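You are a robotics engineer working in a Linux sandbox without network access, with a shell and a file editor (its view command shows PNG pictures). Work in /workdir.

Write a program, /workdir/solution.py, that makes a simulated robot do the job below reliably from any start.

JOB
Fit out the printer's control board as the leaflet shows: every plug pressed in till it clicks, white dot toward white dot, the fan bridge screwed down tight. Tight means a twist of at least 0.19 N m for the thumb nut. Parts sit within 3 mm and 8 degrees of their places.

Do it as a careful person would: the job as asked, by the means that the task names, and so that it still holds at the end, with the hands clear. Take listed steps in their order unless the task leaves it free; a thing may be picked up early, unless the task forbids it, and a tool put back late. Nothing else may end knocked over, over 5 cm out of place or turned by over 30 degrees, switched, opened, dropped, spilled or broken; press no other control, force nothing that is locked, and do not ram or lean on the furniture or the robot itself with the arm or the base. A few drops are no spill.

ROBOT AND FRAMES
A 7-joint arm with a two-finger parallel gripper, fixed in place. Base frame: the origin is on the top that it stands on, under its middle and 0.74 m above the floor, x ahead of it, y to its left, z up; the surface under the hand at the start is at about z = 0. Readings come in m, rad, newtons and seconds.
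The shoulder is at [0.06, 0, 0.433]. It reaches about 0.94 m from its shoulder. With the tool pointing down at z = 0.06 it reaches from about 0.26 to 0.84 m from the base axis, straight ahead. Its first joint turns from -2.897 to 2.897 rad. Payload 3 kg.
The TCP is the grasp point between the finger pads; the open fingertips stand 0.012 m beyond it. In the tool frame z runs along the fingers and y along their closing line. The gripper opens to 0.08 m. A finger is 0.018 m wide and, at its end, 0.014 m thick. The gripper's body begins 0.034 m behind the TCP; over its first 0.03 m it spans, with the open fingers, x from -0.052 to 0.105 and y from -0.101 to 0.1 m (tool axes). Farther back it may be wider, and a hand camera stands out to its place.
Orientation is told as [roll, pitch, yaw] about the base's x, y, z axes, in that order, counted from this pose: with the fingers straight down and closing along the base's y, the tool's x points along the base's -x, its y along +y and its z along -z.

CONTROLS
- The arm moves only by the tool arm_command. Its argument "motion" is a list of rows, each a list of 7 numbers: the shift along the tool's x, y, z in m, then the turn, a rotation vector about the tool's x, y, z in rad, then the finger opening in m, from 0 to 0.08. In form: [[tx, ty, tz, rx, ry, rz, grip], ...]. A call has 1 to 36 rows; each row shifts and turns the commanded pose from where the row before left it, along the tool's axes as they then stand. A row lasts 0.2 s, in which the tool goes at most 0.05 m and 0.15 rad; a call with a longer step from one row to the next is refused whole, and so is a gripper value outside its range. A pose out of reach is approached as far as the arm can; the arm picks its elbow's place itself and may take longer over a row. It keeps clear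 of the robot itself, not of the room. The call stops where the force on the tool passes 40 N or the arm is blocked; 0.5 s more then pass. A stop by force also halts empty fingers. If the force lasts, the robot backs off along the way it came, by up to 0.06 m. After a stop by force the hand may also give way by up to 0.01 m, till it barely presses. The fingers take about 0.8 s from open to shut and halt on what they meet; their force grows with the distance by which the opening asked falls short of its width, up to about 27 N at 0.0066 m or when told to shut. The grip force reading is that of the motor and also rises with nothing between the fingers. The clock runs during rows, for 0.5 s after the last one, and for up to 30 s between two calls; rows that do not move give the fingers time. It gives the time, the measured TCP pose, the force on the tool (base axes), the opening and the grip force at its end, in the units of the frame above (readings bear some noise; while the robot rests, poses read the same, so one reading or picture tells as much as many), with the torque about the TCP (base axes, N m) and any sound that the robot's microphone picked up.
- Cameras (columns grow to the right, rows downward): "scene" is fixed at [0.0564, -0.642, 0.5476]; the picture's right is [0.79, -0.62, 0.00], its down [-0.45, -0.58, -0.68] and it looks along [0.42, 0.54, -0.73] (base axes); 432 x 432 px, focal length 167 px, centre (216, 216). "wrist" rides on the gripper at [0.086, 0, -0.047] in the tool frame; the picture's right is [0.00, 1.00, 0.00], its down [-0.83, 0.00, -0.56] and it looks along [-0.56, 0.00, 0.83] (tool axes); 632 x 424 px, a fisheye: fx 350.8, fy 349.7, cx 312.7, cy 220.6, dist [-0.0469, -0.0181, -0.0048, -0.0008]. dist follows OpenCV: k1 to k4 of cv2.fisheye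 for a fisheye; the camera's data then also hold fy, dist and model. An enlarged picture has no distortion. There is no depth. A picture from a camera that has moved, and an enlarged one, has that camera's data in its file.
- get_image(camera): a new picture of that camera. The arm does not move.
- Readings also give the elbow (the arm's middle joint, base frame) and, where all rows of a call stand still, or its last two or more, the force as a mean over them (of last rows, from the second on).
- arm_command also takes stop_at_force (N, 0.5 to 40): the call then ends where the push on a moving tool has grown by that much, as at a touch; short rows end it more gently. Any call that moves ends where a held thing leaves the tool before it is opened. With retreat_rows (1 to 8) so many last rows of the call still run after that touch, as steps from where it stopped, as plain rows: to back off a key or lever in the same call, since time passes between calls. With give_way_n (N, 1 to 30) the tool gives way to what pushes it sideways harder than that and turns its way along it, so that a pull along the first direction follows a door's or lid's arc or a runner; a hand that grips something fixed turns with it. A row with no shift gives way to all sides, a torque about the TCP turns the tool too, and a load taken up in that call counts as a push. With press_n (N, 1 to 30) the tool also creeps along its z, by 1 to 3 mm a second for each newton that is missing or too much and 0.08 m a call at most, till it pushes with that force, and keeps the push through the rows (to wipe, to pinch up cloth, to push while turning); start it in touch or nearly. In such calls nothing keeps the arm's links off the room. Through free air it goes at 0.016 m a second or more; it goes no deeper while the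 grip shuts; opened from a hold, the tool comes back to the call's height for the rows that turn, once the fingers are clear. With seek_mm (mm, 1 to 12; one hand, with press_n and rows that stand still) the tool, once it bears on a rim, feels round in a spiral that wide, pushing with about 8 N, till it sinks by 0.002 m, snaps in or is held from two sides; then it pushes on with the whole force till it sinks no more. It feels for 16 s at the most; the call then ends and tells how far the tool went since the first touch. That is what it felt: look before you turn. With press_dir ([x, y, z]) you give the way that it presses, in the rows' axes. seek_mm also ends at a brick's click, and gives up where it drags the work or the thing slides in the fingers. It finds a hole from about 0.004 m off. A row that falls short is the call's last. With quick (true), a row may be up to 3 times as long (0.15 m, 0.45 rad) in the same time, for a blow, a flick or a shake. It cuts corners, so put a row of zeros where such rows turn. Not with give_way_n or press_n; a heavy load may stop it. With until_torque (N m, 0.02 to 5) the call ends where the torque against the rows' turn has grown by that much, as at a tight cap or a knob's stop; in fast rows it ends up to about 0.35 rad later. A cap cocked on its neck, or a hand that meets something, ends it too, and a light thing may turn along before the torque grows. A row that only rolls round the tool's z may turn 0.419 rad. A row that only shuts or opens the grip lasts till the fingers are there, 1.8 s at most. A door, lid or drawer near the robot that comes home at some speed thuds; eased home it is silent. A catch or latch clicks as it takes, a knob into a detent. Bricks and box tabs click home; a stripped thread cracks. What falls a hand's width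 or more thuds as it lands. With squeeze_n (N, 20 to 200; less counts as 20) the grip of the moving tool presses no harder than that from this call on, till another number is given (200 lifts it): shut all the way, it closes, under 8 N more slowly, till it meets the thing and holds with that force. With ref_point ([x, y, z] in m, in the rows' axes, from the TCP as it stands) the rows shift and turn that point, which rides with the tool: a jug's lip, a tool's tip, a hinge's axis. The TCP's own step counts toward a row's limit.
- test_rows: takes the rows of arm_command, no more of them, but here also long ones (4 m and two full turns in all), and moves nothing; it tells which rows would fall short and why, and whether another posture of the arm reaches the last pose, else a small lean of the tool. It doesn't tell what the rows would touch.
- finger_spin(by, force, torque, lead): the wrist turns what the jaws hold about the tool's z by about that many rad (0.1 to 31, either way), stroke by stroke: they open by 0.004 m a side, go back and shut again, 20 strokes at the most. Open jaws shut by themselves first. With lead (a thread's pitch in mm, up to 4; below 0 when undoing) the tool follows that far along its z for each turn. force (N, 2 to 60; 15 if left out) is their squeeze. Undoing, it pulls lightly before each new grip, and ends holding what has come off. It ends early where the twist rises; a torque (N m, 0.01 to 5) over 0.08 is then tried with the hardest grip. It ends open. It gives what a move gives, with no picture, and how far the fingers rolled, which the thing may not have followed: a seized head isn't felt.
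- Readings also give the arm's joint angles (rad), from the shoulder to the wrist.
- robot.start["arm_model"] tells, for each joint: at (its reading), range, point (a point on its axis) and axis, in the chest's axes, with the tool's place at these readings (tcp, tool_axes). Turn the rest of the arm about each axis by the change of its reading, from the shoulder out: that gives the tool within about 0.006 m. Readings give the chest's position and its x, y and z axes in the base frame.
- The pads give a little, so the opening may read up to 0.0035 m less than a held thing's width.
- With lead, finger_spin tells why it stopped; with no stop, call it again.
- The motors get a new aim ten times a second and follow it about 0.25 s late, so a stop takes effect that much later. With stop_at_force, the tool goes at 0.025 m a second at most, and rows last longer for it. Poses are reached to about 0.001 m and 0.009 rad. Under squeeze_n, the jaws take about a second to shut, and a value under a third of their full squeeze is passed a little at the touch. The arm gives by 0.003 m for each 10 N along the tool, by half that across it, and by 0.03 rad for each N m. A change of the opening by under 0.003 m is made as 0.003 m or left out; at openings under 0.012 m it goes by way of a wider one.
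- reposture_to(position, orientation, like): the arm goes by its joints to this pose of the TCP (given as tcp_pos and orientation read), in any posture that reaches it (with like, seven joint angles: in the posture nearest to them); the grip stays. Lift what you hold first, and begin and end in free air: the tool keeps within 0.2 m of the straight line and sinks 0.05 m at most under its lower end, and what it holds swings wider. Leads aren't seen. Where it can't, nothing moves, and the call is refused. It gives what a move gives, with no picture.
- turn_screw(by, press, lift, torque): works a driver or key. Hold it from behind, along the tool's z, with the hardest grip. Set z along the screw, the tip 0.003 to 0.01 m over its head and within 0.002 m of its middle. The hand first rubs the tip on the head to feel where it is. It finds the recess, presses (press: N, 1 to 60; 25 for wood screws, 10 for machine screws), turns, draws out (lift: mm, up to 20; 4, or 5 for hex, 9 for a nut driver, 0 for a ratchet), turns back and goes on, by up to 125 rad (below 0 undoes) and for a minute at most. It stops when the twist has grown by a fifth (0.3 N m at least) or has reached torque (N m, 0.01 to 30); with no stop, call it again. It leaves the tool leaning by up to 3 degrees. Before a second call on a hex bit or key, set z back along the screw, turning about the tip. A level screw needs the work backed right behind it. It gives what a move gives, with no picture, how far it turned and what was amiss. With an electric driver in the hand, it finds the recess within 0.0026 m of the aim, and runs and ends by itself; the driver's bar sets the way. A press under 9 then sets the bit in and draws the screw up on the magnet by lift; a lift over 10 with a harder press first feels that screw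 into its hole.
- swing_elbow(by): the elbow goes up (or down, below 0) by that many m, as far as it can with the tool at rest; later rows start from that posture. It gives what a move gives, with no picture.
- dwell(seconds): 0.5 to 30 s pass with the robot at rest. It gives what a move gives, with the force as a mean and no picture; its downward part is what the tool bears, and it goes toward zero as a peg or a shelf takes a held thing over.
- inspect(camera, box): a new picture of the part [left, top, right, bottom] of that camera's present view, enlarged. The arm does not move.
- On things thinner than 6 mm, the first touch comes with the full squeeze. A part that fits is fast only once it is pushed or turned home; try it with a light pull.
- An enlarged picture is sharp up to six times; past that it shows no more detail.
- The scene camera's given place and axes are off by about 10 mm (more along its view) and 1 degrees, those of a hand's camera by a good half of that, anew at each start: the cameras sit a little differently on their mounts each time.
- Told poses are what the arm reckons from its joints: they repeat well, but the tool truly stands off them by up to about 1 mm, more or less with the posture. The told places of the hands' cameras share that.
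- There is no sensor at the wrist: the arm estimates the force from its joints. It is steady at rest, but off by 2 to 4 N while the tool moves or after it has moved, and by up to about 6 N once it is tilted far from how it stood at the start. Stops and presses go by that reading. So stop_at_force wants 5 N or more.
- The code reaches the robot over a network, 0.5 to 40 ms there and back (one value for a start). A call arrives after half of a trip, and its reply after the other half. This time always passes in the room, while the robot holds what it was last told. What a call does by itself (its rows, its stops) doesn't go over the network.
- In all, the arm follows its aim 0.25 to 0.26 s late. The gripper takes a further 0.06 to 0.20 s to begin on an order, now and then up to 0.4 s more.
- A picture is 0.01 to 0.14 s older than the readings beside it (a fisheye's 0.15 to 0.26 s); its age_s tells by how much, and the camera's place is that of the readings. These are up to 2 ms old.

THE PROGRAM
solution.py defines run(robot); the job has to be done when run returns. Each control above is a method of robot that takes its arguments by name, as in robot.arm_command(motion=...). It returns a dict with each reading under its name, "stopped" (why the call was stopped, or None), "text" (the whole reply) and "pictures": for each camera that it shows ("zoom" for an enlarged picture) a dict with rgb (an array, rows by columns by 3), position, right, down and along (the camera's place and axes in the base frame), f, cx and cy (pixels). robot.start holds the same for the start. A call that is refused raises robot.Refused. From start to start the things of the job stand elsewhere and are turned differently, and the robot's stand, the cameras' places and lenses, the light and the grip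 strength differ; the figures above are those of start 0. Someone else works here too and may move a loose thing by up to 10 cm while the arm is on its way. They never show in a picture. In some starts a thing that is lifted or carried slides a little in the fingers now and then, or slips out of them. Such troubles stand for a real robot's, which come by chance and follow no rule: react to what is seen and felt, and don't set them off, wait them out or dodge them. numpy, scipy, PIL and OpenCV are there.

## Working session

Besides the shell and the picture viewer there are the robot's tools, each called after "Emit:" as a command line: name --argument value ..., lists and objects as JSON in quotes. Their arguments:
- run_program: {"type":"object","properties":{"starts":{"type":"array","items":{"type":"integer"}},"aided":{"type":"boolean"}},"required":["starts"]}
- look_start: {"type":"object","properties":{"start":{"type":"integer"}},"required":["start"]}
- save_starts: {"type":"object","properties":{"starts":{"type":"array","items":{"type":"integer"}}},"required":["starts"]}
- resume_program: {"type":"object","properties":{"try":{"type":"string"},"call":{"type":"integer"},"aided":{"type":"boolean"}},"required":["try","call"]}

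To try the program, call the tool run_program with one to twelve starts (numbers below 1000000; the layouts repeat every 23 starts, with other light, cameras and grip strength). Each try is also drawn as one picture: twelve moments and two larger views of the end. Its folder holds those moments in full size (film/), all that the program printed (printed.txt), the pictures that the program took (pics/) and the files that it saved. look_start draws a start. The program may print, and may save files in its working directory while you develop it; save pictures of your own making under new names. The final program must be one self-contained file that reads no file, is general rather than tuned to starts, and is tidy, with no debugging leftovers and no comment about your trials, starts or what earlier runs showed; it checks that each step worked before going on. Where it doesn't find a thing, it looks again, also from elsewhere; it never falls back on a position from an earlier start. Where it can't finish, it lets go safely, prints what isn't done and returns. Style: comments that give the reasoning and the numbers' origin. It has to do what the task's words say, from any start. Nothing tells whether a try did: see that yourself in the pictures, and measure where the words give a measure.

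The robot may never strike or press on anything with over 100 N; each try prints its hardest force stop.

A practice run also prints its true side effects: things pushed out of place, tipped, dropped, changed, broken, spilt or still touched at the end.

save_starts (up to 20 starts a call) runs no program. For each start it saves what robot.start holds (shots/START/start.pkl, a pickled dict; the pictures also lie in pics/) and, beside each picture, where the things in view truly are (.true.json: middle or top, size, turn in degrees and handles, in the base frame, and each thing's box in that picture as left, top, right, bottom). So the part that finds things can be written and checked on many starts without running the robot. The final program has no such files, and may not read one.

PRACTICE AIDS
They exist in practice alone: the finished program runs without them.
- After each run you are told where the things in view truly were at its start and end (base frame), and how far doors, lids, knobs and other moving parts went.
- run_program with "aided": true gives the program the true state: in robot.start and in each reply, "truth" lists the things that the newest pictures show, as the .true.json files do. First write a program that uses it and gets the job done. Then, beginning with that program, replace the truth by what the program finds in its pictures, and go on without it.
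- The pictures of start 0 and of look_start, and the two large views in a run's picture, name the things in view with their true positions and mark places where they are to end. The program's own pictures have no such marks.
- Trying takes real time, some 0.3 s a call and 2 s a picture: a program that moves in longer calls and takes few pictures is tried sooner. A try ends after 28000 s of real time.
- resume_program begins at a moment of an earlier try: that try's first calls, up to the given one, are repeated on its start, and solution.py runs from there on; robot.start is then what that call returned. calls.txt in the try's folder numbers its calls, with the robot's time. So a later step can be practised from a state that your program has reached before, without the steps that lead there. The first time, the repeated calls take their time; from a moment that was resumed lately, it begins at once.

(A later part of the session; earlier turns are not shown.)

```bash
cd /workdir; cat src/p8_bench.py
```

```text
# ----------------------------------------------------------------------------------------------
# What is known about the bench, and looking for it
# ----------------------------------------------------------------------------------------------

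UNSEEN_ROOM = np.array([box((-2000, -2000, 0), (2000, 2000, 275))])    # nothing tops the leaflet
STAND_SHAPE = Shape([("black", block(450, 356, 72, 103, -75, 46)), ("black", block(400, 280, 0, 72, -100, 45)),
                     ("white", block(230, 170, 103, 440, 25))], 500)
# Places in the board's frame that are well clear of the table's edge and of the wall.
WORK_AREA = np.array([(x, y, -BOARD_TOP) for x in range(-440, 441, 20) for y in range(-320, 161, 20)])
UPRIGHT = np.diag([0, 0, 1e3, 1e8, 1e8, 0])     # a fit's weight that keeps a thing flat on the table


class Part:
    def __init__(self, kind, T, rating=1.0):
        self.kind, self.T, self.rating, self.fitted = kind, T, rating, False
        self.moves = 0      # how often it has been set on the table

    @property
    def middle(self):
        return apply(self.T, self.kind.shape.middle)

    @property
    def boxes(self):
        return placed(self.kind.boxes, self.T)


def ball(centre, radius):
    return centre + radius * sphere(20)


def straight_down(along):
    """A liking for cameras that look straight down, the picture's long side in this direction."""
    return lambda camera: 30 * (1 + camera[2, 2]) - 3 * abs(camera[:3, 0] @ along)


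class Bench:
    def __init__(self, arm):
        self.arm = arm
        self.board = self.leaflet = None
        self.holders = []           # (shape, boxes, pose)
        self.parts = []
        self.board_looks = []       # (told camera pose, points on the board, the same as that camera saw them)
        self.tcp_looks = []         # the TCP as the camera saw it
        self.bare = np.zeros(len(WORK_AREA))    # how much bare table has been seen round each place
        self.failed_grips = []      # tool poses
        arm.obstacles = self.obstacles

    def fixtures(self):
        """Boxes of all that is not a part."""
        if self.leaflet is None:
            return np.vstack([UNSEEN_ROOM, STAND])
        return np.vstack([TABLE, STAND, placed(np.vstack([BOARD_BOXES, WALL]), self.board),
                          placed(LEAFLET_BOXES, self.leaflet), *[placed(boxes, T) for _, boxes, T in self.holders]])

    def obstacles(self, but=None):
        return np.vstack([self.fixtures(), *[part.boxes for part in self.parts if part is not but]])

    def screens(self):
        return [(STAND_SHAPE, np.eye(4))] + ([] if self.leaflet is None else [(LEAFLET, self.leaflet)])

    def picture(self, points=None):
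        view = self.arm.picture(points)
        return self.annotated(view) if self.leaflet is not None else view

    def annotated(self, view):
        """Tell a view what hides parts, and where the bench has a part's colour."""
        view.screens = view.screens[:1] + self.screens()
        pcb, white = view.shadow(PCB, self.board, 2), view.shadow(PLATE, self.board, 2)
        for shape, _, T in self.holders:
            white |= view.shadow(shape, T, 2)
        green = view.smooth[..., 1]
        if pcb.any():       # the green plugs are brighter than the circuit board, but not than their sockets
            view.backdrop["green"] = pcb & (green < 1.4 * np.median(green[pcb])) | view.shadow(TERMINALS, self.board, 2)
        view.backdrop["white"] = white
        return view

    def look_at(self, point, distance, dislike=lambda camera: 0.0):
        """Bring the wrist camera to where it has a free sight of the point from that far."""
        arm, obstacles, options = self.arm, self.obstacles(), []
        body = arm.body()
        for yaw, pitch, roll in itertools.product(range(0, 360, 20), (34, 17, 0, -15), (0, -25, 25)):
            R = about(Z, yaw) @ about(X, roll) @ about(Y, pitch) @ FINGERS_DOWN
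            T = pose(R, point - R @ apply(CAMERA, distance * Z))
            camera = T @ CAMERA
            ring = point + np.c_[circle(15, sides=4), np.zeros(4)]
            hidden = sum(shape.hides(apply(inverse(P), ring), apply(inverse(P), camera[:3, 3])).sum()
                         for shape, P in self.screens())
            if gap(placed(body, T), obstacles) >= 25:
                posture, cost = arm.best_posture(T, obstacles)
                if posture is not None:
                    options.append((cost + 3 * hidden + abs(roll) / 80 + dislike(camera), T, posture))
        for _, T, posture in sorted(options, key=lambda option: option[0])[:6]:
            path = arm.route(arm.joints, posture)
            if path:
                with contextlib.suppress(Mishap):
                    return arm.follow(path, T)
        raise NoWay("there is no place to look from")

    def match_board(self, guesses, doubt):
        """Fit the board, which is within `doubt` mm of one of the guesses, in a new picture: (pose or None, picture)."""
        view = self.picture(apply(guesses[0], rim(236, 156, 0, 2)))
        view.screens += [(part.kind.shape, guesses[0] @ inverse(self.board) @ part.T) for part in self.parts if part.fitted]
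        guesses = [slide(BOARD, slide(BOARD, T, view, doubt, doubt), view, 3) for T in guesses]
        T, score = max((fit(BOARD, T, [view], (2, 1.5, 1, 0.7, 0.5, 0.4, 0.3, 0.2, 0.2)) for T in guesses),
                       key=lambda result: result[1])
        DEBUG("board", view, _board=T, score=score, step=step_between(guesses[0], T)[:3])
        return T if score > 0.33 else None, view

    def measure_board(self, guesses, doubt):
        """Add a look at the board to those that fix the camera's mount; False if it doesn't show."""
        T, view = self.match_board(guesses, doubt)
        if T is None:
            return False
        points = BOARD.points[shown_edges(BOARD, T, view)]
        points = points[np.linspace(0, len(points) - 1, 16).astype(int)]
        self.board_looks.append((view.told, points, apply(inverse(view.T) @ T, points)))
        self.board = T
        self.solve_mount()
        return True

    def check_board(self):
        """Look for the board anew, in case it has been moved; gives a wide picture of it."""
        self.look_at(self.board[:3, 3], 330, straight_down(self.board[:3, 0]))
        wide = self.picture()
        T = level(sight_board([wide], self.board[:3, 3], 130)[0], BOARD_TOP)
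        T = T if T[:3, 0] @ self.board[:3, 0] > 0 else T @ pose(about(Z, 180))
        T = self.match_board([T, self.board], 8)[0]
        if T is not None and (norm(step_between(self.board, T)[:2]) > 1.5 or apart(level(T), self.board)[1] > 0.7):
            for part in self.parts:
                part.T = level(T, BOARD_TOP) @ inverse(self.board) @ part.T if part.fitted else part.T
            self.board = level(T, BOARD_TOP)
        return self.annotated(wide)

    def measure_pads(self):
        """See where the fingers stand from the camera; unlike the board, this is free of the arm's errors."""
        pads, tool = pad_shape(self.arm.grip), self.arm.pose
        view = self.arm.picture(apply(tool, 1.15 * pads.corners))
        view.screens = []
        T, score = fit(pads, slide(pads, tool, view, 3, 3), [view], FINE, (tool, np.diag([0, 0, 0, 1e4, 1e6, 1e4])))
        DEBUG("pads", view, score=score, off=(inverse(tool) @ T)[:3, 3])
        if score > 0.4 and apart(T, tool)[0] < 3:
            self.tcp_looks.append(apply(inverse(view.T), T[:3, 3]))
            self.solve_mount()

    def solve_mount(self):
        """The camera's mount and the board's pose that best agree with all looks at the board and the pads."""
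        flat = level(self.board, BOARD_TOP)

        def unpack(z):
            return pose(turn(z[3:6] / 1000), z[:3]), nudged(flat, np.r_[z[6:9], 0, 0, z[9] / 1000])

        def misfit(z):
            mount, board = unpack(z)
            # Far pictures count for less. The last terms hold the mount and the board's height
            # to what is known of them beforehand.
            errors = [(apply(told @ mount, seen) - apply(board, points)).ravel() * 200 / norm(seen.mean(0))
                      for told, points, seen in self.board_looks]
            errors += [apply(CAMERA @ mount, tcp) * 15 for tcp in self.tcp_looks]
            return np.concatenate([*errors, z[:3] / 4, z[3:6] / 8, z[8:9] * 3])

        result = least_squares(misfit, np.ones(10), diff_step=1e-3)
        DEBUG("mount", x=result.x, rms=np.sqrt((result.fun ** 2).mean()))
        self.arm.mount, self.board = unpack(result.x)

    def first_sights(self):
        """Wide pictures that may show the board: those of the start, then others with the hand turned round."""
        yield [View(picture) for picture in self.arm.robot.start["pictures"].values()]
        ahead = self.arm.aim
        for a in (-70, -140, 70, 140):
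            self.arm.line(ahead @ pose(about(Z, a)))
            yield [self.picture()]

    def find_board(self):
        """Find the board roughly, then exactly from straight above; gives the wide picture from there."""
        for views in self.first_sights():
            rough = [sight_board([view], np.array([300, 0]), np.array([500, 700]))[::-1] for view in views]
            for T in [T for score, T in best_first(rough) if score > 0.4]:
                with contextlib.suppress(Mishap):
                    self.look_at(T[:3, 3], 440, straight_down(T[:3, 0]))
                    view = self.picture()
                    T, score = sight_board([view], T[:3, 3], 250)
                    T = level(T, BOARD_TOP)
                    if score > 0.4 and self.measure_board([T, T @ pose(about(Z, 180))], 21):
                        view.remount(self.arm.mount)
                        return view
        raise Mishap("the board is nowhere to be seen")

    def calibrate(self):
        """See the board from different sides, as the camera sits a little askew on its mount."""
        for x in (0, -40, 40, 0):
            def sameness(camera):
                return -min(apart(camera, told)[1] + 1.5 * angle_between(camera[:3, 2], told[:3, 2])
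                            for told, _, _ in self.board_looks) / 30
            self.look_at(apply(self.board, (x, 0, 0)), 200, sameness)
            self.measure_board([self.board], 24 if len(self.board_looks) < 3 else 8)
        self.measure_pads()

    def floor_at(self, points):
        """Height of the table, tray or board under each point."""
        slabs = [(self.board, (129, 87), 4), (self.board, (110, 70), BOARD_TOP)]
        slabs += [(T, (94, 64), 6) for _, _, T in self.holders]
        return np.max([z * (abs(apply(inverse(T), points)[..., :2]) < half).all(-1) for T, half, z in slabs], axis=0)

    def settled(self, kind, T, eye, most):
        """T moved along the line of sight, which a picture tells least about, till the part rests on something."""
        sight = unit(apply(T, kind.shape.middle) - eye)
        shifts = np.linspace(-most, most, 41)[:, None] * sight
        points = apply(T, kind.shape.points) + shifts[:, None]
        return shifted(T, shifts[abs((points[..., 2] - self.floor_at(points)).min(1)).argmin()])

    def note_bare_table(self, view):
        """Remember the places that a wide picture shows to be bare table."""
        spots = apply(self.board, WORK_AREA)[:, None] + stack((circle(36, sides=12), 0), (circle(18, sides=6), 0))
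        self.bare = np.maximum(self.bare, (view.votes(spots, "table") > 0).mean(1))

    def bare_spots(self, part, toward, least):
        """Free places in easy reach, at least that far from a part: first those that are on its way."""
        spots, things = apply(self.board, WORK_AREA) * [1, 1, 0], self.obstacles(but=part)[len(TABLE):]
        away, reach = norm(spots - part.middle, axis=1), norm((spots - SHOULDER)[:, :2], axis=1)
        costs = away + norm(spots - toward, axis=1) + 600 * (1 - self.bare) + 4 * np.maximum(abs(reach - 510) - 110, 0)
        costs[(away < least) | (abs(reach - 510) > 200)] = math.inf
        while np.isfinite(costs).any():
            spot = spots[costs.argmin()]
            costs[costs.argmin()] = math.inf
            # Room for the fingers all round it, and for the hand's body above.
            if gap(np.array([box(spot, spot + 60 * Z, 42), box(spot + (-80, -80, 65), spot + (80, 80, 150))]), things, 1) > 0:
                costs[norm(spots - spot, axis=1) < 35] = math.inf
                yield spot

    def blobs(self, view):
        """Patches of the parts' colours in a wide picture that no known thing explains: (colour, place, mm2)."""
        trays, free = view.backdrop["white"], view.open.copy()
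        for part in self.parts:
            free &= ~view.shadow(part.kind.shape, part.T, 3)
        ground = (view.masks["table"] | trays).astype(np.float32)
        # Things on the floor or on a shelf aren't surrounded by the table.
        on_table = cv2.blur(ground * free, (61, 61)) > 0.4 * cv2.blur(free.astype(np.float32), (61, 61))
        masks, found = dict(view.masks), []
        for colour, bench, least in (("green", view.backdrop.get("green", trays), 3),
                                     ("white", trays & ~view.shadow(PCB, self.board), 4)):
            masks[colour] = cv2.morphologyEx((masks[colour] & ~bench).astype(np.uint8), cv2.MORPH_OPEN, np.ones((least, least)))
        for colour in dict.fromkeys(kind.main for kind in KINDS):
            mask = cv2.morphologyEx(masks[colour].astype(np.uint8), cv2.MORPH_CLOSE, np.ones((3, 3)))
            _, _, stats, centres = cv2.connectedComponentsWithStats(mask * free)
            for pixels, centre in zip(stats[1:, cv2.CC_STAT_AREA], centres[1:]):
                point = view.on_level(centre, 12)
                point = view.on_level(centre, 9 + self.floor_at(point))
                distance = norm(point - view.eye)
                area = pixels * (distance / view.f[0]) ** 2
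                least, most = (110, 900) if colour == "white" else (30, 9000)
                if (pixels > 8 and least < area < most and distance < 1.6 * view.eye[2] and norm(point[:2]) < 1050
                        and on_table[int(centre[1]), int(centre[0])]):
                    found.append((colour, point, area))
        return found

    def loose(self, kind=None):
        return [part for part in self.parts if not part.fitted and kind in (None, part.kind)]

    def scan(self, wide, only=None):
        """Bring the list of loose parts up to date from a wide picture, with a close-up of each new patch (of one colour)."""
        self.note_bare_table(wide)
        for part in self.loose():
            place = wide.shadow(part.kind.shape, part.T, 1)
            if wide.shows(ball(part.middle, part.kind.radius), 20).all() and wide.open[place].all():
                if wide.masks["table"][place].mean() > 0.8:
                    print("gone", part.kind.name, part.middle)  # DEBUG
                    self.parts.remove(part)
        DEBUG("scan", wide, blobs=[f"{c} {p[:2].round()} {a:.0f}" for c, p, a in self.blobs(wide)])
        known = len(self.parts)
        for colour, point, area in self.blobs(wide):
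            if only not in (None, colour) or any(gap(part.boxes, box(point, point)[None]) < 8 for part in self.parts[known:]):
                continue
            if not (colour == "orange" and area > 800 and self.examine_bridge(wide, point)):
                self.examine(colour, point)

    def identify(self, colour, view, point):
        """The best match among the small parts of a colour: (rating, pose, kind)."""
        return best_first((*recognise(kind, view, point, self.floor_at(point)), kind)
                          for kind in KINDS if kind.main == colour and kind is not BRIDGE)[0]

    def add(self, part):
        """List a part, unless a surer one takes up its place; gives whether it was listed."""
        rivals = [other for other in self.parts if gap(part.boxes, other.boxes) < -4]
        if any(other.fitted or other.rating > part.rating for other in rivals):
            return False
        self.parts = [other for other in self.parts if other not in rivals] + [part]
        return True

    def examine(self, colour, point):
        view = self.picture(ball(point, 36))
        rating, T, kind = self.identify(colour, view, point)
        DEBUG("examine", view, kind, T, ratings=[rating])
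        if rating > (1.15 if self.floor_at(point) == BOARD_TOP else 0.95):      # the board is full of edges
            self.add(Part(kind, plain_pose(kind, self.settled(kind, T, view.eye, 12)), rating))

    def search(self, kind):
        """Look over the table from one place after another till a loose part of this kind is known."""
        for distance, along in ((330, X), (230, Y)):
            for x, y in ((0, -10), (-280, 60), (-280, -200), (0, -230), (280, -200), (280, 60), (0, 120)):
                if self.loose(kind):
                    return
                with contextlib.suppress(Mishap):
                    self.look_at(apply(self.board, (x, y, 0)), distance, straight_down(self.board[:3, :3] @ along))
                    self.scan(self.picture(), kind.main)
            if not self.loose(kind):    # it may have been taken for another part of its colour
                self.parts = [part for part in self.parts if part.fitted or part.kind.main != kind.main]

    def examine_pockets(self):
        """The two tall plugs show little from above, so their pockets in the tray are tried directly."""
        tray = self.holders[1][2]
        for kind, place in ((RADIO, (70, 35, 6)), (STICK, (46, -35, 6))):
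            view = self.picture(ball(apply(tray, place) + 20 * Z, 36))
            guesses = [slide(kind.shape, tray @ pose(about(Z, a), place), view, 4) for a in (0, 180)]
            rating, T = best_first(rated_fit(kind, T, view, FINE, 20) for T in guesses)[0]
            DEBUG("pocket", view, kind, T, ratings=[rating])
            if rating > 0.8:
                self.add(Part(kind, T, 2))

    def refit(self, part):
        """Measure a part anew from near by; False if it isn't there."""
        kind = part.kind
        view = self.picture(ball(part.middle, kind.radius + 18))
        rating, T = rated_fit(kind, slide(kind.shape, part.T, view, 6), view, COARSE + FINE)
        rating, T = right_way_round(kind, rating, T, view)
        first = rating  # DEBUG
        if rating < 1.35 and kind is not BRIDGE:
            rating, T, kind = best_first([(rating + 0.02, T, kind), self.identify(kind.main, view, part.middle)])[0]
        DEBUG("refit", view, kind, T, ratings=[first, rating], dot=mark_seen(kind, T, view), change=step_between(part.T, T) * [1, 1, 1, 57, 57, 57], settle=(self.settled(kind, T, view.eye, 4) - T)[2, 3])
        self.parts.remove(part)
        same = kind is part.kind
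        part.kind, part.rating, part.T = kind, rating + 1, plain_pose(kind, self.settled(kind, T, view.eye, 1.5))
        return rating > 0.95 and self.add(part) and same

    def examine_bridge(self, wide, point):
        z = self.floor_at(point)
        ends = np.vstack([rim(34, 38, z + 4, 3) + x * X for x in (-90, 90)])
        tests = [(ends, "orange", 1), (rim(120, 32, z + 14), "black", 0.5), (rim(230, 54, z + 4), "orange", -0.5)]
        T = shifted(place_flat([wide], tests, (*(point[:2] - 110), 0), (*(point[:2] + 110), 180))[0], z * Z)
        view = self.picture(apply(T, rim(250, 70, 0, 2)))
        rating, T = rated_fit(BRIDGE, slide(BRIDGE.shape, T, view, 6), view, (3, 2, 2) + COARSE + FINE[:3])
        DEBUG("bridge", view, BRIDGE, T, ratings=[rating])
        return rating > 1.1 and self.add(Part(BRIDGE, T, rating))

    def survey(self):
        self.arm.grip = 60
        self.arm.shift(max(0, 390 - self.arm.pose[2, 3]) * Z, 45)      # the hand may start just over the leaflet
        views = [self.find_board()]
        self.leaflet = sight_leaflet(views, self.board)[0]
        self.calibrate()
        views[0].remount(self.arm.mount)
        for side, (shape, boxes) in ((-1, DRIVER_HOLDER), (1, PLUG_HOLDER)):
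            self.look_at(apply(self.board, (side * 210, -60, 0)), 440, straight_down(self.board[:3, 1]))
            views.append(self.arm.picture())
            self.leaflet = sight_leaflet(views, self.board)[0]
            wide = copy.copy(views[-1])
            wide.open = wide.open & ~np.any([wide.shadow(*screen, 3) for screen in self.screens()], axis=0)
            T, score = sight_holder([views[0], wide], self.board, side)
            view = self.picture(apply(T, rim(200, 140, 0, 2)))
            T2, s2 = fit(shape, T, [view], (2, 1.5, 1, 0.7, 0.5, 0.4), (T, UPRIGHT))
            print("holder", score, s2, step_between(T, T2))  # DEBUG
            self.holders.append((shape, boxes, T2))
            if side > 0:
                self.examine_pockets()
            self.scan(self.annotated(wide))
```

```bash
cd /workdir; cat src/pa_job.py
```

```text
# ----------------------------------------------------------------------------------------------
# The job
# ----------------------------------------------------------------------------------------------

# The leaflet's steps: a part, its place on the board, and how deep it goes in or on. A nut's
# place is on the tip of its thread.
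BRIDGE_SEAT = SEAT + SPACER.height
STEPS = [*[(kind, (x, y, SEAT), h - SEAT) for kind, x, y, _, _, h in SOCKETS],
         *[(SPACER, (x, y, SEAT), POST_TOP - SEAT) for x, y in POSTS],
         (BRIDGE, (0, 35, BRIDGE_SEAT), POST_TOP - BRIDGE_SEAT),
         *[(NUT, (x, y, POST_TOP - 0.5), 0.5) for x, y in POSTS]]
TIGHT = 0.26        # N m: the 0.19 that is asked for, and the reading's noise
WIDE = 60           # an opening through which the camera sees what is under the hand


class Job:
    def __init__(self, robot):
        self.arm = Arm(robot)
        self.bench = Bench(self.arm)
        self.part = None            # the part that is being worked on
        self.in_hand = None         # its pose in the tool frame, while it is held
        self.done = 0               # steps

    # Taking a part and setting it down

    def hover(self, tool, posture):
        """Bring the hand over a pose, in a posture from which it can go down to it."""
        goal = self.arm.over(tool)
        options = postures(goal)
        if not len(options):
            raise NoWay("that is out of reach")
        self.arm.travel(goal, options[norm(options - posture, axis=1).argmin()])

    def rise(self):
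        self.arm.line(self.arm.over(self.arm.aim), 12)

    def planners(self, kind, slot):
        """What may be moved next: strays on the board, then a part of this kind, else what may be in its way."""
        bench = self.bench
        wanted = sorted(bench.loose(kind), key=lambda part: (part is not self.part, norm(part.middle - slot[:3, 3])))
        for part in bench.loose():
            if part is not wanted[0] and bench.floor_at(part.middle) == BOARD_TOP:
                yield Planner(bench, part, slot, aside=True)
        yield from (Planner(bench, part, slot) for part in wanted)

        def nearness(part):
            return min(gap(part.boxes, box(point, point)[None], 500) for point in (wanted[0].middle, slot[:3, 3]))

        for part in sorted(bench.loose(), key=lambda part: nearness(part) - part.kind.height):
            if part is not wanted[0] and nearness(part) < 110:
                yield Planner(bench, part, slot, aside=True)
        yield Planner(bench, wanted[0], slot, aside=True)

    def approach(self, planner):
        """Bring the open hand over the part and settle on a move from a close-up of it; None if there is none."""
        arm, part = self.arm, planner.part
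        for looks in range(4):
            for move in itertools.islice(planner.moves(), 8):
                distance, angle = apart(arm.pose, arm.over(move.tool))
                DEBUG("plan", kind=part.kind, purpose=move.purpose + "*" * planner.aside, cost=move.cost, lean=move.lean, width=move.width, opening=move.opening, tcp=move.grasp[:3, 3], up=move.tool[2, :3], d=[distance, angle])
                arm.set_grip(WIDE)
                if looks and distance < 25 and angle < 20 and abs(arm.joints - move.posture).max() < 0.6:
                    return move
                with contextlib.suppress(NoWay):
                    self.hover(move.tool, move.posture)
                    break
            else:
                return None
            if looks == 3:
                return move
            self.part = part
            if not self.bench.refit(part):
                raise Mishap(f"the {part.kind.name} isn't where it was")

    def take(self, move):
        arm, kind = self.arm, self.part.kind
        arm.grip = move.opening
        self.bench.failed_grips.append(move.tool)       # till it has worked
        if arm.line(arm.over(move.tool)) or arm.feel(move.tool) > 2.5:
            DEBUG("down", stopped=arm.reading["stopped"], off=step_between(move.tool, arm.pose)[:3], force=arm.force)
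            raise Mishap(f"the hand didn't get down to the {kind.name}")
        arm.set_grip(0)
        DEBUG("grip", off=step_between(move.tool, arm.pose)[:3], width=arm.width, want=move.width, force=arm.force, ff=arm.reading["finger_force"])
        if not (1 if move.purpose is SHIFT else max(1, move.width - 4)) < arm.width < move.width + 2:
            arm.set_grip(move.opening)
            raise Mishap(f"the fingers missed the {kind.name}")
        self.in_hand = inverse(arm.pose) @ move.tool @ inverse(move.grasp)
        self.in_hand[1, 3] = inverse(move.grasp)[1, 3]      # the jaws centre it
        arm.load = placed(kind.boxes, self.in_hand)
        self.rise()
        self.bench.failed_grips.pop()

    def see_held(self, also=np.zeros((0, 3))):
        """Measure how the part sits in the fingers, in a picture that also shows these points; None if it can't be made out."""
        arm, kind = self.arm, self.part.kind
        if arm.width < 0.6:
            raise Mishap(f"the {kind.name} is gone from the fingers")
        tool = arm.pose
        view = self.bench.picture(np.vstack([ball(apply(tool @ self.in_hand, kind.shape.middle), kind.radius + 8), also]))
        results = []
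        for a in (0, -12, 12, -25, 25, -45, 45):    # it may have slid, and turned about the closing line
            guess = slide(kind.shape, tool @ pose(about(Y, a)) @ self.in_hand, view, 8 if a else 3)
            rating, T = rated_fit(kind, guess, view, COARSE + FINE)
            results.append((rating - abs(a) / 300, T))
            if rating > (1.0 if kind is SPACER else 1.3):
                break
        rating, T = best_first(results)[0]
        DEBUG("held", view, kind, T, ratings=[r[0] for r in results], change=step_between(self.in_hand, inverse(tool) @ T) * [1, 1, 1, 57, 57, 57])
        if rating < 0.8:
            return None
        if kind.round:      # its turn about its own axis can't be seen
            T = T @ pose(about(Z, heading((inverse(T) @ tool @ self.in_hand)[:, 0])))
        self.in_hand, self.part.T = inverse(tool) @ T, T
        arm.load = placed(kind.boxes, self.in_hand)
        return view

    def carry(self, move):
        """Bring the held part over its goal; on the way it is no obstacle."""
        if self.part in self.bench.parts:
            self.bench.parts.remove(self.part)
        self.hover(move.goal @ move.grasp, move.goal_posture)

    def set_down(self, move):
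        arm, part, kind = self.arm, self.part, self.part.kind
        self.carry(move)
        seen = move.purpose is not SHIFT and self.see_held() is not None
        grasp, hand = inverse(self.in_hand), np.vstack([HAND, fingers(move.width)])
        for lean in range(90):
            goal = leaning(kind, move.up, grasp[:3, 2], lean)
            goal = pose(about(Z, heading(arm.pose[:3, 1]) - heading((goal @ grasp)[:3, 1])), move.goal[:3, 3] * [1, 1, 0]) @ goal
            spare = lowest(placed(hand, goal @ grasp), Z) - 0.5
            if spare > 0:
                break
        arm.line(arm.over(goal @ grasp))
        # A part whose seat in the fingers isn't known goes down till it touches.
        left = arm.feel(shifted(goal @ grasp, (0 if seen else -min(spare, 10)) * Z), 3)
        DEBUG("set", lean=lean, left=left, off=step_between(goal @ grasp, arm.pose)[:3], force=arm.force)
        if seen and left > 8:
            self.bench.bare[norm(apply(self.bench.board, WORK_AREA) - goal[:3, 3], axis=1) < 90] -= 0.5
            raise Mishap(f"something is in the way of the {kind.name}")
        self.let_go(arm.width + 16)
        part.T = pose(swing(goal[:3, :3] @ move.up, Z) @ goal[:3, :3], goal[:3, 3])
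        part.T[2, 3] -= apply(part.T, kind.shape.corners)[:, 2].min()
        part.moves += 1
        self.bench.parts.append(part)

    def let_go(self, opening):
        self.arm.set_grip(min(opening, 80))
        self.arm.load, self.in_hand = np.zeros((0, 16)), None
        self.rise()

    # Fitting a part

    def sight_place(self, view):
        """The board's pose as a picture from beside the held part has it, or None if it doesn't show there."""
        bench = self.bench
        fitted = [part for part in bench.parts if part.fitted]
        if self.part.kind is NUT:       # the bridge hides the board, and stands for it
            shape, T = next((BRIDGE.shape, part.T) for part in fitted if part.kind is BRIDGE)
        else:
            shape, T = BOARD, bench.board
        view.screens += [(part.kind.shape, part.T) for part in fitted + [self.part] if part.kind.shape is not shape]
        seen, score = fit(shape, slide(shape, T, view, 3), [view], FINE, (T, np.diag([1, 1, 3, 1e5, 1e5, 1e5])))
        DEBUG("place", view, self.part.kind, self.part.T, _board=seen @ inverse(T) @ bench.board, score=score, board=step_between(T, seen) * [1, 1, 1, 57, 57, 57])
        return seen @ inverse(T) @ bench.board if score > 0.36 and apart(seen, T)[0] < 4 else None

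    def line_up(self, move, depth):
        """Hold the part squarely over its place, judged from pictures that show both; gives the tool's pose at home."""
        arm, bench = self.arm, self.bench
        place, sighted = inverse(bench.board) @ move.goal, False
        home = move.goal @ inverse(self.in_hand)
        arm.line(arm.over(home))
        for height in (depth + 9, depth + 3):
            # Each correction goes with a step down, as the joints stick in moves of a millimetre.
            if arm.feel(shifted(home, height * Z)) > 3:
                raise Mishap("something is in the way over the board")
            view = self.see_held(ball(move.goal[:3, 3], 36))
            board = None if view is None else self.sight_place(view)
            sighted |= board is not None
            true_home = (bench.board if board is None else board) @ place @ inverse(self.in_hand)
            DEBUG("lineup", off=step_between(arm.pose, shifted(true_home, height * Z)) * [1, 1, 1, 57, 57, 57], lag=step_between(arm.pose, arm.aim) * [1, 1, 1, 57, 57, 57])
            home = nudged(true_home, 0.5 * step_between(arm.pose, arm.aim) * [1, 1, 0, 1, 1, 1])
        if not sighted and self.part.kind in (SPACER, BRIDGE, NUT):     # no click would tell that these are right
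            raise Mishap("the board isn't where it was")
        return home

    def fit_part(self, planner, move, depth):
        arm, part, kind = self.arm, self.part, self.part.kind
        self.carry(move)
        if self.see_held() is None:
            raise Mishap(f"the {kind.name} can't be made out in the fingers")
        distance, angle = apart(move.grasp, inverse(self.in_hand))
        if distance > 3 or angle > 6:
            move.grasp, move.goal_posture = inverse(self.in_hand), None
            if not planner.can_fit(move, depth / 2):
                raise Mishap(f"the {kind.name} has slid in the fingers")
            self.carry(move)
        home = self.line_up(move, depth)
        arm.heard = ""
        left = arm.feel(shifted(home, -2 * Z), 1.5) - 2
        DEBUG("enter", left=left, off=step_between(home, arm.pose)[:3], force=arm.force, heard=arm.heard)
        part.T = level(move.goal, planner.slot[2, 3])
        if kind is NUT:
            self.screw_down()
        elif kind in (SPACER, BRIDGE):
            self.slip_on(home, left)
        else:
            self.plug_in(move, home, depth, left)
        part.fitted = True
        self.bench.parts.append(part)

    def slip_on(self, home, left):
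        """Get a spacer or the bridge all the way down the posts."""
        arm = self.arm
        if left > 2.5:
            arm.press(10, seek_mm=3)
            left = arm.feel(shifted(arm.aim, (home[2, 3] - 2 - arm.aim[2, 3]) * Z), 1.5) - 2
            DEBUG("seek", left=left, off=step_between(home, arm.pose)[:3], force=arm.force)
        if left > 2.5:
            raise Mishap(f"the {self.part.kind.name} didn't go down the post")
        self.let_go(arm.width + 10)

    def plug_in(self, move, home, depth, left):
        """Press a plug home till it clicks."""
        arm = self.arm
        if move.grasp[2, 2] < -0.95:
            arm.press(28, **({"seek_mm": 3} if left > depth - 1.5 else {}))
        else:
            # A leaning hand is close to the board, so its push is limited by distance. The shift
            # to the side lets the plug come upright as it goes in.
            if left > depth - 0.7:
                arm.press(9, seek_mm=2)
                DEBUG("seek", off=step_between(home, arm.pose)[:3], force=arm.force, heard=arm.heard, stopped=arm.reading["stopped"])
            arm.shift((home[2, 3] - 5 - arm.aim[2, 3]) * Z - 12 * move.goal[:3, 2] * [1, 1, 0], 1, stop_at_force=22)
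        DEBUG("press", off=step_between(home, arm.pose)[:3], force=arm.force, heard=arm.heard, stopped=arm.reading["stopped"])
        entered = arm.pose[2, 3] - home[2, 3] < depth - 1.5
        if "snap" not in arm.heard and not entered:
            raise Mishap(f"the {self.part.kind.name} didn't go into its socket")
        self.let_go(arm.width + 8)
        for _ in range(3):
            if "snap" not in arm.heard:
                self.touch_top(self.part.T, 34)
        if "snap" not in arm.heard:
            raise Mishap(f"the {self.part.kind.name} didn't click")

    def touch_top(self, T, force):
        """Press the shut fingertips on top of the part that is to be at T; gives how much higher it stands."""
        arm, obstacles, options = self.arm, self.bench.obstacles(), []
        for a in range(0, 360, 90):
            tool = T @ pose(about(Z, a) @ FINGERS_DOWN, (self.part.kind.height + TIP) * Z)
            posture, cost = arm.best_posture(tool, obstacles)
            if posture is not None and gap(placed(arm.body(0), shifted(tool, 2 * Z)), obstacles) > 0:
                options.append((cost, tool, posture))
        if not options:
            raise Mishap("there is no room to press from above")
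        _, tool, posture = min(options, key=lambda option: option[0])
        arm.set_grip(0)
        self.hover(tool, posture)
        arm.feel(shifted(tool, 9 * Z))
        arm.line(shifted(tool, -0.4 * force * Z), 1, stop_at_force=force)
        left = arm.pose[2, 3] - tool[2, 3]
        DEBUG("top", off=step_between(tool, arm.pose)[:3], force=arm.force, heard=arm.heard)
        self.rise()
        return left

    def screw_down(self):
        """Spin the nut down its thread, and make sure of the twist."""
        arm, part = self.arm, self.part
        part.T[2, 3] = self.bench.board[2, 3] + BRIDGE_SEAT + 4
        # The turning fingertips pass just over the fans, which stand 10 mm over the nut's seat.
        centred = pose(arm.pose[:3, :3], (*arm.pose[:2, 3], part.T[2, 3] + 11.4 + TIP))
        arm.load, self.in_hand = np.zeros((0, 16)), None
        for _ in range(8):
            stopped = arm.call("finger_spin", by=31, lead=0.05, torque=TIGHT)
            DEBUG("spin", stopped=stopped, off=step_between(centred, arm.pose), rolled=arm.reading.get("fingers rolled"), heard=arm.heard, width=arm.width)
            arm.aim, arm.grip = arm.pose, 36
            arm.line(centred)
            if stopped:
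                break
        else:
            raise Mishap("the thumb nut turns without end")
        self.rise()
        height = self.touch_top(part.T, TOUCH)
        if abs(height) > 2.5 or not self.twist():
            raise Mishap("the thumb nut isn't tight")

    def twist(self):
        """Tighten the nut with a full, deep grip across the bridge; gives whether it takes the twist."""
        arm, obstacles = self.arm, self.bench.obstacles()
        tools = [self.part.T @ pose(about(Z, a + 10) @ FINGERS_DOWN, (4.5 + TIP) * Z) for a in (0, 180)]
        (posture, _), tool = min(((arm.best_posture(tool, obstacles), tool) for tool in tools), key=lambda option: option[0][1])
        arm.set_grip(36)
        self.hover(tool, arm.joints if posture is None else posture)
        for _ in range(8):
            arm.feel(tool)
            arm.set_grip(0)
            before = arm.reading["wrist_torque"][2]
            twists = []
            for _ in range(12):
                arm.line(arm.aim @ pose(about(Z, 1.5 if twists and twists[-1] < TIGHT / 2 else 0.6)))
                twists.append(arm.reading["wrist_torque"][2] - before / 2)
                if len(twists) > 2 and min(twists[-3:]) > TIGHT:
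                    break
            DEBUG("twist", before=before, twists=twists, width=arm.width, heard=arm.heard)
            arm.set_grip(36)
            if np.median(twists[-5:]) > TIGHT:
                break
        self.rise()
        return np.median(twists[-5:]) > TIGHT

    # The whole

    def recover(self):
        """After a mishap: put down what is still held, and look at what lies there now."""
        arm, bench, part = self.arm, self.bench, self.part
        where = arm.pose[:3, 3] * [1, 1, 0]
        self.rise()
        if self.in_hand is not None and arm.width > 0.6:
            part.T = arm.pose @ self.in_hand
            self.set_down(Planner(bench, part, part.T).way_out(inverse(self.in_hand), arm.width))
        elif part in bench.parts and not part.fitted:
            bench.parts.remove(part)
        arm.load, self.in_hand = np.zeros((0, 16)), None
        arm.set_grip(WIDE)
        if bench.floor_at(where) == BOARD_TOP:
            bench.scan(bench.check_board())
        else:
            bench.look_at(where, 330, straight_down(X))
            bench.scan(bench.picture())

    def advance(self, kind, place, depth):
        """Make one move toward a step; gives whether the step is done."""
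        self.bench.search(kind)
        if not self.bench.loose(kind):
            raise Lost(f"the {kind.name} is nowhere to be seen")
        for planner in self.planners(kind, self.bench.board @ pose(p=place)):
            move = self.approach(planner)
            if move:
                self.take(move)
                if move.purpose is FIT:
                    self.fit_part(planner, move, depth)
                else:
                    self.set_down(move)
                return move.purpose is FIT
        raise Mishap(f"there is no way to take the {kind.name}")

    def do_step(self, kind, place, depth):
        troubles, recovered = [], 0
        for _ in range(30):
            try:
                if recovered < len(troubles):
                    self.recover()
                    recovered = len(troubles)
                if self.advance(kind, place, depth):
                    return
            except Mishap as mishap:
                DEBUG("MISHAP", text=str(mishap), at=self.arm.pose[:3, 3], t=self.arm.reading["t"])
                troubles.append(mishap)
                if len(troubles) > 10 or sum(isinstance(trouble, Lost) for trouble in troubles) > 1:
                    raise
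        raise Mishap(f"the {kind.name} can't be brought to its place")

    def work(self):
        self.bench.survey()
        DEBUG("START", count=[len(self.bench.loose(kind)) for kind in KINDS], t=self.arm.reading["t"])
        for step in STEPS:
            self.do_step(*step)
            self.done += 1
            DEBUG("DONE", kind=step[0], t=self.arm.reading["t"])

    def withdraw(self):
        """Lower what is still held till it touches and let it go; lift the hand clear."""
        arm = self.arm
        if self.in_hand is not None:
            arm.feel(shifted(arm.aim, -arm.aim[2, 3] * Z))
            self.let_go(arm.width + 16)
        self.rise()
        arm.travel(shifted(arm.aim, 80 * Z))


def run(robot):
    job = Job(robot)
    try:
        job.work()
    except Mishap as mishap:
        print(f"Not finished, as {mishap}. Not fitted: " + ", ".join(kind.name for kind, _, _ in STEPS[job.done:]))
    with contextlib.suppress(Mishap):
        job.withdraw()
```

```bash
cd /workdir; cat dev/lib.py dev/build.py dev/ed.py dev/sm.sh dev/ln.sh; cat dev/show.py; ls runs | tail -30; du -sh runs; df -h /workdir | tail -1
```

```text
import os
os.environ["OPENBLAS_NUM_THREADS"]="1"
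import sys,glob,pickle,os,time,json
sys.path.insert(0,'/workdir/dev')
for _f in sorted(glob.glob('/workdir/src/p*.py')): exec(compile(open(_f).read(),_f,'exec'))
from mont import mont
np.set_printoptions(suppress=True,linewidth=200,precision=2)
def draw(view,shape,T,im=None,up=1,col=None):
    if im is None: im=cv2.resize(view.rgb,None,fx=up,fy=up,interpolation=cv2.INTER_CUBIC)
    idx=shown_edges(shape,T,view)
    if len(idx):
        p,a,o,s=match_edges(shape,T,view,idx,0.12)
        for u,q in zip(view.project(p),s):
            cv2.circle(im,tuple(int(v) for v in ((u+.5)*up-.5)*16),14,col or ((255,255,0) if q>.4 else (255,0,0)),-1,cv2.LINE_AA,4)
    return im
def fit_dims(model,par,groups,free,sigmas,spacing=1.0,fixpose=False,verbose=True):
    """groups: list of [T,[views]]; fits poses and named dims"""
    from types import SimpleNamespace as NS
    par=dict(par); par0=dict(par)
    for sg in sigmas:
        sh=mk(model(NS(**par)),spacing); dP=[]
        for k in free:
            c=np.vstack([v for _,v in model(NS(**{**par,k:par[k]+.01}))]); d=(c-sh.corners)/.01
            dP.append(d[sh.ends[:,0]]*(1-sh.share)+d[sh.ends[:,1]]*sh.share)
        dP=np.array(dP); n=len(free); N=n+6*len(groups); H=np.eye(N)*.05; H[:n,:n]+=np.eye(n)*1; g=np.zeros(N); S=[]; E=[]
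        for gi,(T,vs) in enumerate(groups):
            for v in vs:
                idx=shown_edges(sh,T,v)
                if not len(idx): continue
                p,a,o,s=match_edges(sh,T,v,idx,sg); S.append(s.mean()); E.append(np.sqrt((s*o*o).sum()/s.sum()))
                J=np.c_[np.einsum('kij,ij->ik',dP[:,idx],a@T[:3,:3]),a,np.cross(p-T[:3,3],a)]
                ii=np.r_[0:n,n+6*gi:n+6*gi+6]; H[np.ix_(ii,ii)]+=J.T@(J*s[:,None]); g[ii]+=J.T@(s*o)
        d=np.linalg.solve(H,g)
        for i,k in enumerate(free): par[k]+=d[i]
        for gi,G in enumerate(groups): G[0]=nudged(G[0],d[n+6*gi:n+6*gi+6])
    if verbose:
        print('score',np.round(S,2),'rms',np.mean(E).round(3)); print(', '.join('%s=%.2f'%(k,par[k]) for k in par))
    return par,mk(model(NS(**par)),spacing)
M0=pose(turn(np.array([2.9,3.2,-6.0])/1000),[1.95,-2.8,4.7])   # mount of start 0
def tri(obs):
    A=np.zeros((3,3)); b=np.zeros(3)
    for v,u in obs:
        d=v.rays(u); P=np.eye(3)-np.outer(d,d); A+=P; b+=P@v.eye
    return np.linalg.solve(A,b)
def load(run): return pickle.load(open(glob.glob(f'/workdir/runs/{run}*/log.pkl')[0],'rb'))
def pic(path,mount=np.eye(4)):
    c=json.load(open(path[:-4]+'.json')); c['rgb']=cv2.imread(path)[:,:,::-1]; return View(c,mount)

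def mk(s,spacing=1.0): return Shape([x for x in s if x[0][0]!='_'],spacing,[(x[0][1:],x[1]) for x in s if x[0][0]=='_'])
class Rec:
    """robot proxy that logs every call (pictures as jpg-free arrays) to log.pkl"""
    def __init__(s,robot): s.r=robot; s.start=robot.start; s.Refused=robot.Refused; s.f=open('rec.pkl','wb'); s.n=0; s.put('start',{},robot.start); s.t=0
    def put(s,name,kw,r):
        r=dict(r); r['pictures']={k:{**p,'rgb':cv2.imencode('.jpg',np.ascontiguousarray(p['rgb'][:,:,::-1]),[cv2.IMWRITE_JPEG_QUALITY,96,cv2.IMWRITE_JPEG_SAMPLING_FACTOR,cv2.IMWRITE_JPEG_SAMPLING_FACTOR_444])[1]} for k,p in (r.get('pictures') or {}).items()}
        pickle.dump((name,kw,r),s.f); s.f.flush()
    def __getattr__(s,name):
        def f(**kw):
            t=time.time()
            try: r=getattr(s.r,name)(**kw)
            except s.Refused as e: print('REFUSED',name,kw,'from',_dbg['arm'].joints.tolist(),e,flush=True); raise
            s.t+=time.time()-t; s.n+=1; s.put(name,kw,r); return r
        return f
def rec(run):
    f=open(sorted(glob.glob(f'/workdir/runs/{run}*/rec.pkl'),key=len)[0],'rb'); L=[]
    while True:
        try: L.append(pickle.load(f))
        except EOFError: return L
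def P_(l,k=None):
    p=l[2]['pictures']; p=p[k] if k else list(p.values())[-1]
    return {**p,'rgb':cv2.imdecode(p['rgb'],1)[:,:,::-1]}
_dbg={'n':0,'on':False,'robot':None}
def DEBUG(tag,view=None,kind=None,T=None,**kw):
    n=_dbg['n']=_dbg['n']+1; c=_dbg['robot'].n if _dbg['robot'] else 0
    f=lambda v: np.round(v,2) if not isinstance(v,str) and not (isinstance(v,list) and v and isinstance(v[0],str)) and v is not None else v
    print(f'[{n} c{c}] {tag}',kind.name if kind else '',*(() if T is None else (apply(T,kind.shape.middle).round(1),'up',T[2,:3])),*[f'{k}={f(v)}' for k,v in kw.items() if k[0]!='_' and k not in('point','floor','kinds')],flush=True)
    if _dbg['on'] and tag in('DONE','MISHAP','START'):
        j=_dbg['job']; os.makedirs('state',exist_ok=True); b=j.bench
        pickle.dump(dict(board=b.board,leaflet=b.leaflet,holders=[h[2] for h in b.holders],bare=b.bare,parts=[(p.kind.name,p.T,p.rating,p.fitted,p.moves) for p in b.parts],mount=j.arm.mount,done=j.done,aim=j.arm.aim,grip=j.arm.grip,joints=j.arm.joints,failed=b.failed_grips),open(f'state/{c}.pkl','wb'))
    if _dbg['on'] and view is not None:
        os.makedirs('dbg',exist_ok=True)
        d=dict(tag=tag,kind=kind and kind.name,T=T,kw=kw,jpg=cv2.imencode('.jpg',np.ascontiguousarray(view.rgb[:,:,::-1]),[1,96,cv2.IMWRITE_JPEG_SAMPLING_FACTOR,cv2.IMWRITE_JPEG_SAMPLING_FACTOR_444])[1],cam=view.T,f=view.f,centre=view.centre,dist=view.dist,gains=view.gains,call=c,reading={k:v for k,v in _dbg['arm'].reading.items() if k not in('pictures','arm_model')})
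        pickle.dump(d,open(f'dbg/{n:03d}.pkl','wb'))
def dbg(path):
    d=pickle.load(open(path,'rb')); C=d['cam']
    v=View(dict(rgb=cv2.imdecode(d['jpg'],1)[:,:,::-1],right=C[:3,0],down=C[:3,1],along=C[:3,2],position=C[:3,3]/1000,f=d['f'][0],fy=d['f'][1],cx=d['centre'][0],cy=d['centre'][1],dist=d['dist']),np.eye(4),d['gains'])
    a=Arm.__new__(Arm); a.reading=d['reading']; v.screens=[(finger_shape(round(a.width)),a.pose),(STAND_SHAPE,np.eye(4))]
    d['tool']=a.pose; d['view']=v; d['kind']=KN.get(d['kind']); return d
KN={k.name:k for k in KINDS}
def audit(robot,j):
    """aided runs: where the parts truly are, in the true board's frame"""
    if 'truth' not in robot.start: return
    j.arm.set_grip(60); j.bench.look_at(j.bench.board[:3,3],300,straight_down(j.bench.board[:3,0])); seen={}
    DEBUG('final',j.bench.picture(apply(j.bench.board,rim(236,156,0,2))))
    for x in (-70,70):
        u=j.arm.sight().project(ball(apply(j.bench.board,(x,0,20)),75)); w=np.r_[np.maximum(u.min(0),0),np.minimum(u.max(0),j.arm.wide.size)]
        t=robot.inspect(camera='wrist',box=w.round().astype(int).tolist())['truth']; t=t['things'] if isinstance(t,dict) else t
        for x in t: seen[x['name'],tuple(x['centre'])]=x
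    B=[x for x in seen.values() if 'board' in x['name']]; Bi=inverse(j.bench.board)
    print('AUDIT',' | '.join('%s %s %.0f'%(x['name'][:5],(apply(Bi,np.array(x['centre'])*1000)).round().astype(int).tolist(),(x.get('yaw',0)-heading(j.bench.board[:3,0])+180)%360-180) for x in sorted(seen.values(),key=lambda x:x['name'])))
def restore(j,run,call):
    d=pickle.load(open(f'/workdir/runs/{run}/state/{call}.pkl','rb')); b=j.bench
    b.board,b.leaflet,b.bare,b.failed_grips=d['board'],d['leaflet'],d['bare'],d['failed']; b.holders=[(*H,T) for H,T in zip((DRIVER_HOLDER,PLUG_HOLDER),d['holders'])]; b.parts=[]
    for n,T,r,f,m in d['parts']: P=Part(KN[n],T,r); P.fitted=f; P.moves=m; b.parts.append(P)
    j.arm.mount,j.done,j.arm.aim,j.arm.grip=d['mount'],d['done'],d['aim'],d['grip']; return d
def offline(run,call):
    """a Job in the state saved at that call, with no robot"""
    from types import SimpleNamespace as NS
    l=pickle.load(open(f'/workdir/runs/{run}/rec.pkl','rb')); st=dict(l[2]); st['pictures']={k:P_(l,k) for k in st['pictures']}
    j=Job(NS(start=st)); d=restore(j,run,call); j.arm.reading={**st,'joint angles':d['joints']}; return j
"""build.py final|dev -> /workdir/solution.py"""
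import sys,glob,re,shutil
if sys.argv[1]=='dev': shutil.copy('/workdir/dev/sol_dev.py','/workdir/solution.py'); sys.exit()
parts=[open(f).read().strip('\n') for f in sorted(glob.glob('/workdir/src/p*.py'))]
s='\n\n\n'.join(parts)+'\n'
s=''.join(l for l in s.splitlines(True) if not l.lstrip().startswith('DEBUG(') and not l.rstrip().endswith('# DEBUG'))
assert 'DEBUG' not in s; compile(s,'solution.py','exec')
open(sys.argv[2] if len(sys.argv)>2 else '/workdir/solution.py','w').write(s); print(s.count('\n'),'lines')
def ed(name,*pairs):
    import glob
    p=glob.glob(f'/workdir/src/{name}*.py')[0]; s=open(p).read()
    for a,b in zip(pairs[::2],pairs[1::2]):
        if isinstance(a,tuple):
            i=s.index(a[0]); j=s.index(a[1],i) if a[1] else len(s); s=s[:i]+b+s[j:]
        else:
            assert s.count(a)==1,(s.count(a),a); s=s.replace(a,b)
    open(p,'w').write(s)
#!/bin/bash
# sm.sh RUNNUMBER : summary of each start
for d in /workdir/runs/$1_start*; do echo "== $(basename $d)"; grep -E "START|MISHAP|END|CRASH|Error|Not fin${2:+|$2}" $d/log.txt | sed 's/  */ /g; s/\[ /[/g; s/text=//; s/\.[0-9][0-9]*//g' | cut -c1-${W:-170}; done
#!/bin/bash
# ln.sh RUNDIR from to : log entries by number
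awk -v a=$2 -v b=$3 '/^\[[0-9]+ c/{n=substr($1,2)+0} n>=a && n<=b' /workdir/runs/$1/log.txt | grep -v ^REFUSED | sed 's/the force on the tool changed.*tool got//; s/  */ /g; s/\[ /[/g; s/\([0-9][0-9]\)\.[0-9]*/\1/g' | cut -c1-${W:-210}
"""show.py RUNDIR:n,n,n RUNDIR:n ... -> pics/a.jpg (env RAW, R cols, S size)"""
from lib import *
S=int(os.environ.get('S',330)); C=int(os.environ.get('R',4)); ims=[]
for a in sys.argv[1:]:
    r,ns=a.split(':'); r=r.replace('_','_start') if 'start' not in r else r
    for n in ns.split(','):
        d=dbg(f'/workdir/runs/{r}/dbg/{int(n):03d}.pkl'); v=d['view']; im=v.rgb.copy()
        if not os.environ.get('RAW'):
            if d['T'] is not None: im=draw(v,d['kind'].shape,d['T'],im)
            if d['kw'].get('_board') is not None: im=draw(v,BOARD,d['kw']['_board'],im)
        k=S/max(im.shape[:2]); im=cv2.resize(im,None,fx=k,fy=k,interpolation=cv2.INTER_AREA); o=np.zeros((S,S,3),np.uint8); o[:im.shape[0],:im.shape[1]]=im[:S,:S]
        cv2.putText(o,f"{r.split('start')[1]}:{n} {d['tag']}",(3,14),0,.5,(255,0,255),1); ims.append(o)
while len(ims)%C and len(ims)>C: ims.append(ims[0]*0)
cv2.imwrite('/workdir/pics/a.jpg',np.vstack([np.hstack(ims[i:i+C]) for i in range(0,len(ims),C)])[:,:,::-1])
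012_start3
012_start4
012_start5
012_start6
012_start7
012_start8
012_start9
013_start12
013_start13
013_start14
013_start15
013_start16
013_start17
013_start18
013_start19
013_start20
013_start21
013_start22
014_start0
014_start3
015_start0
015_start3
016_start0
016_start3
017_start0
018_start0
019_start0
019_start18
019_start22
019_start3
1.5G	runs
/dev/vda        252G  2.8G   79G   4% /
```

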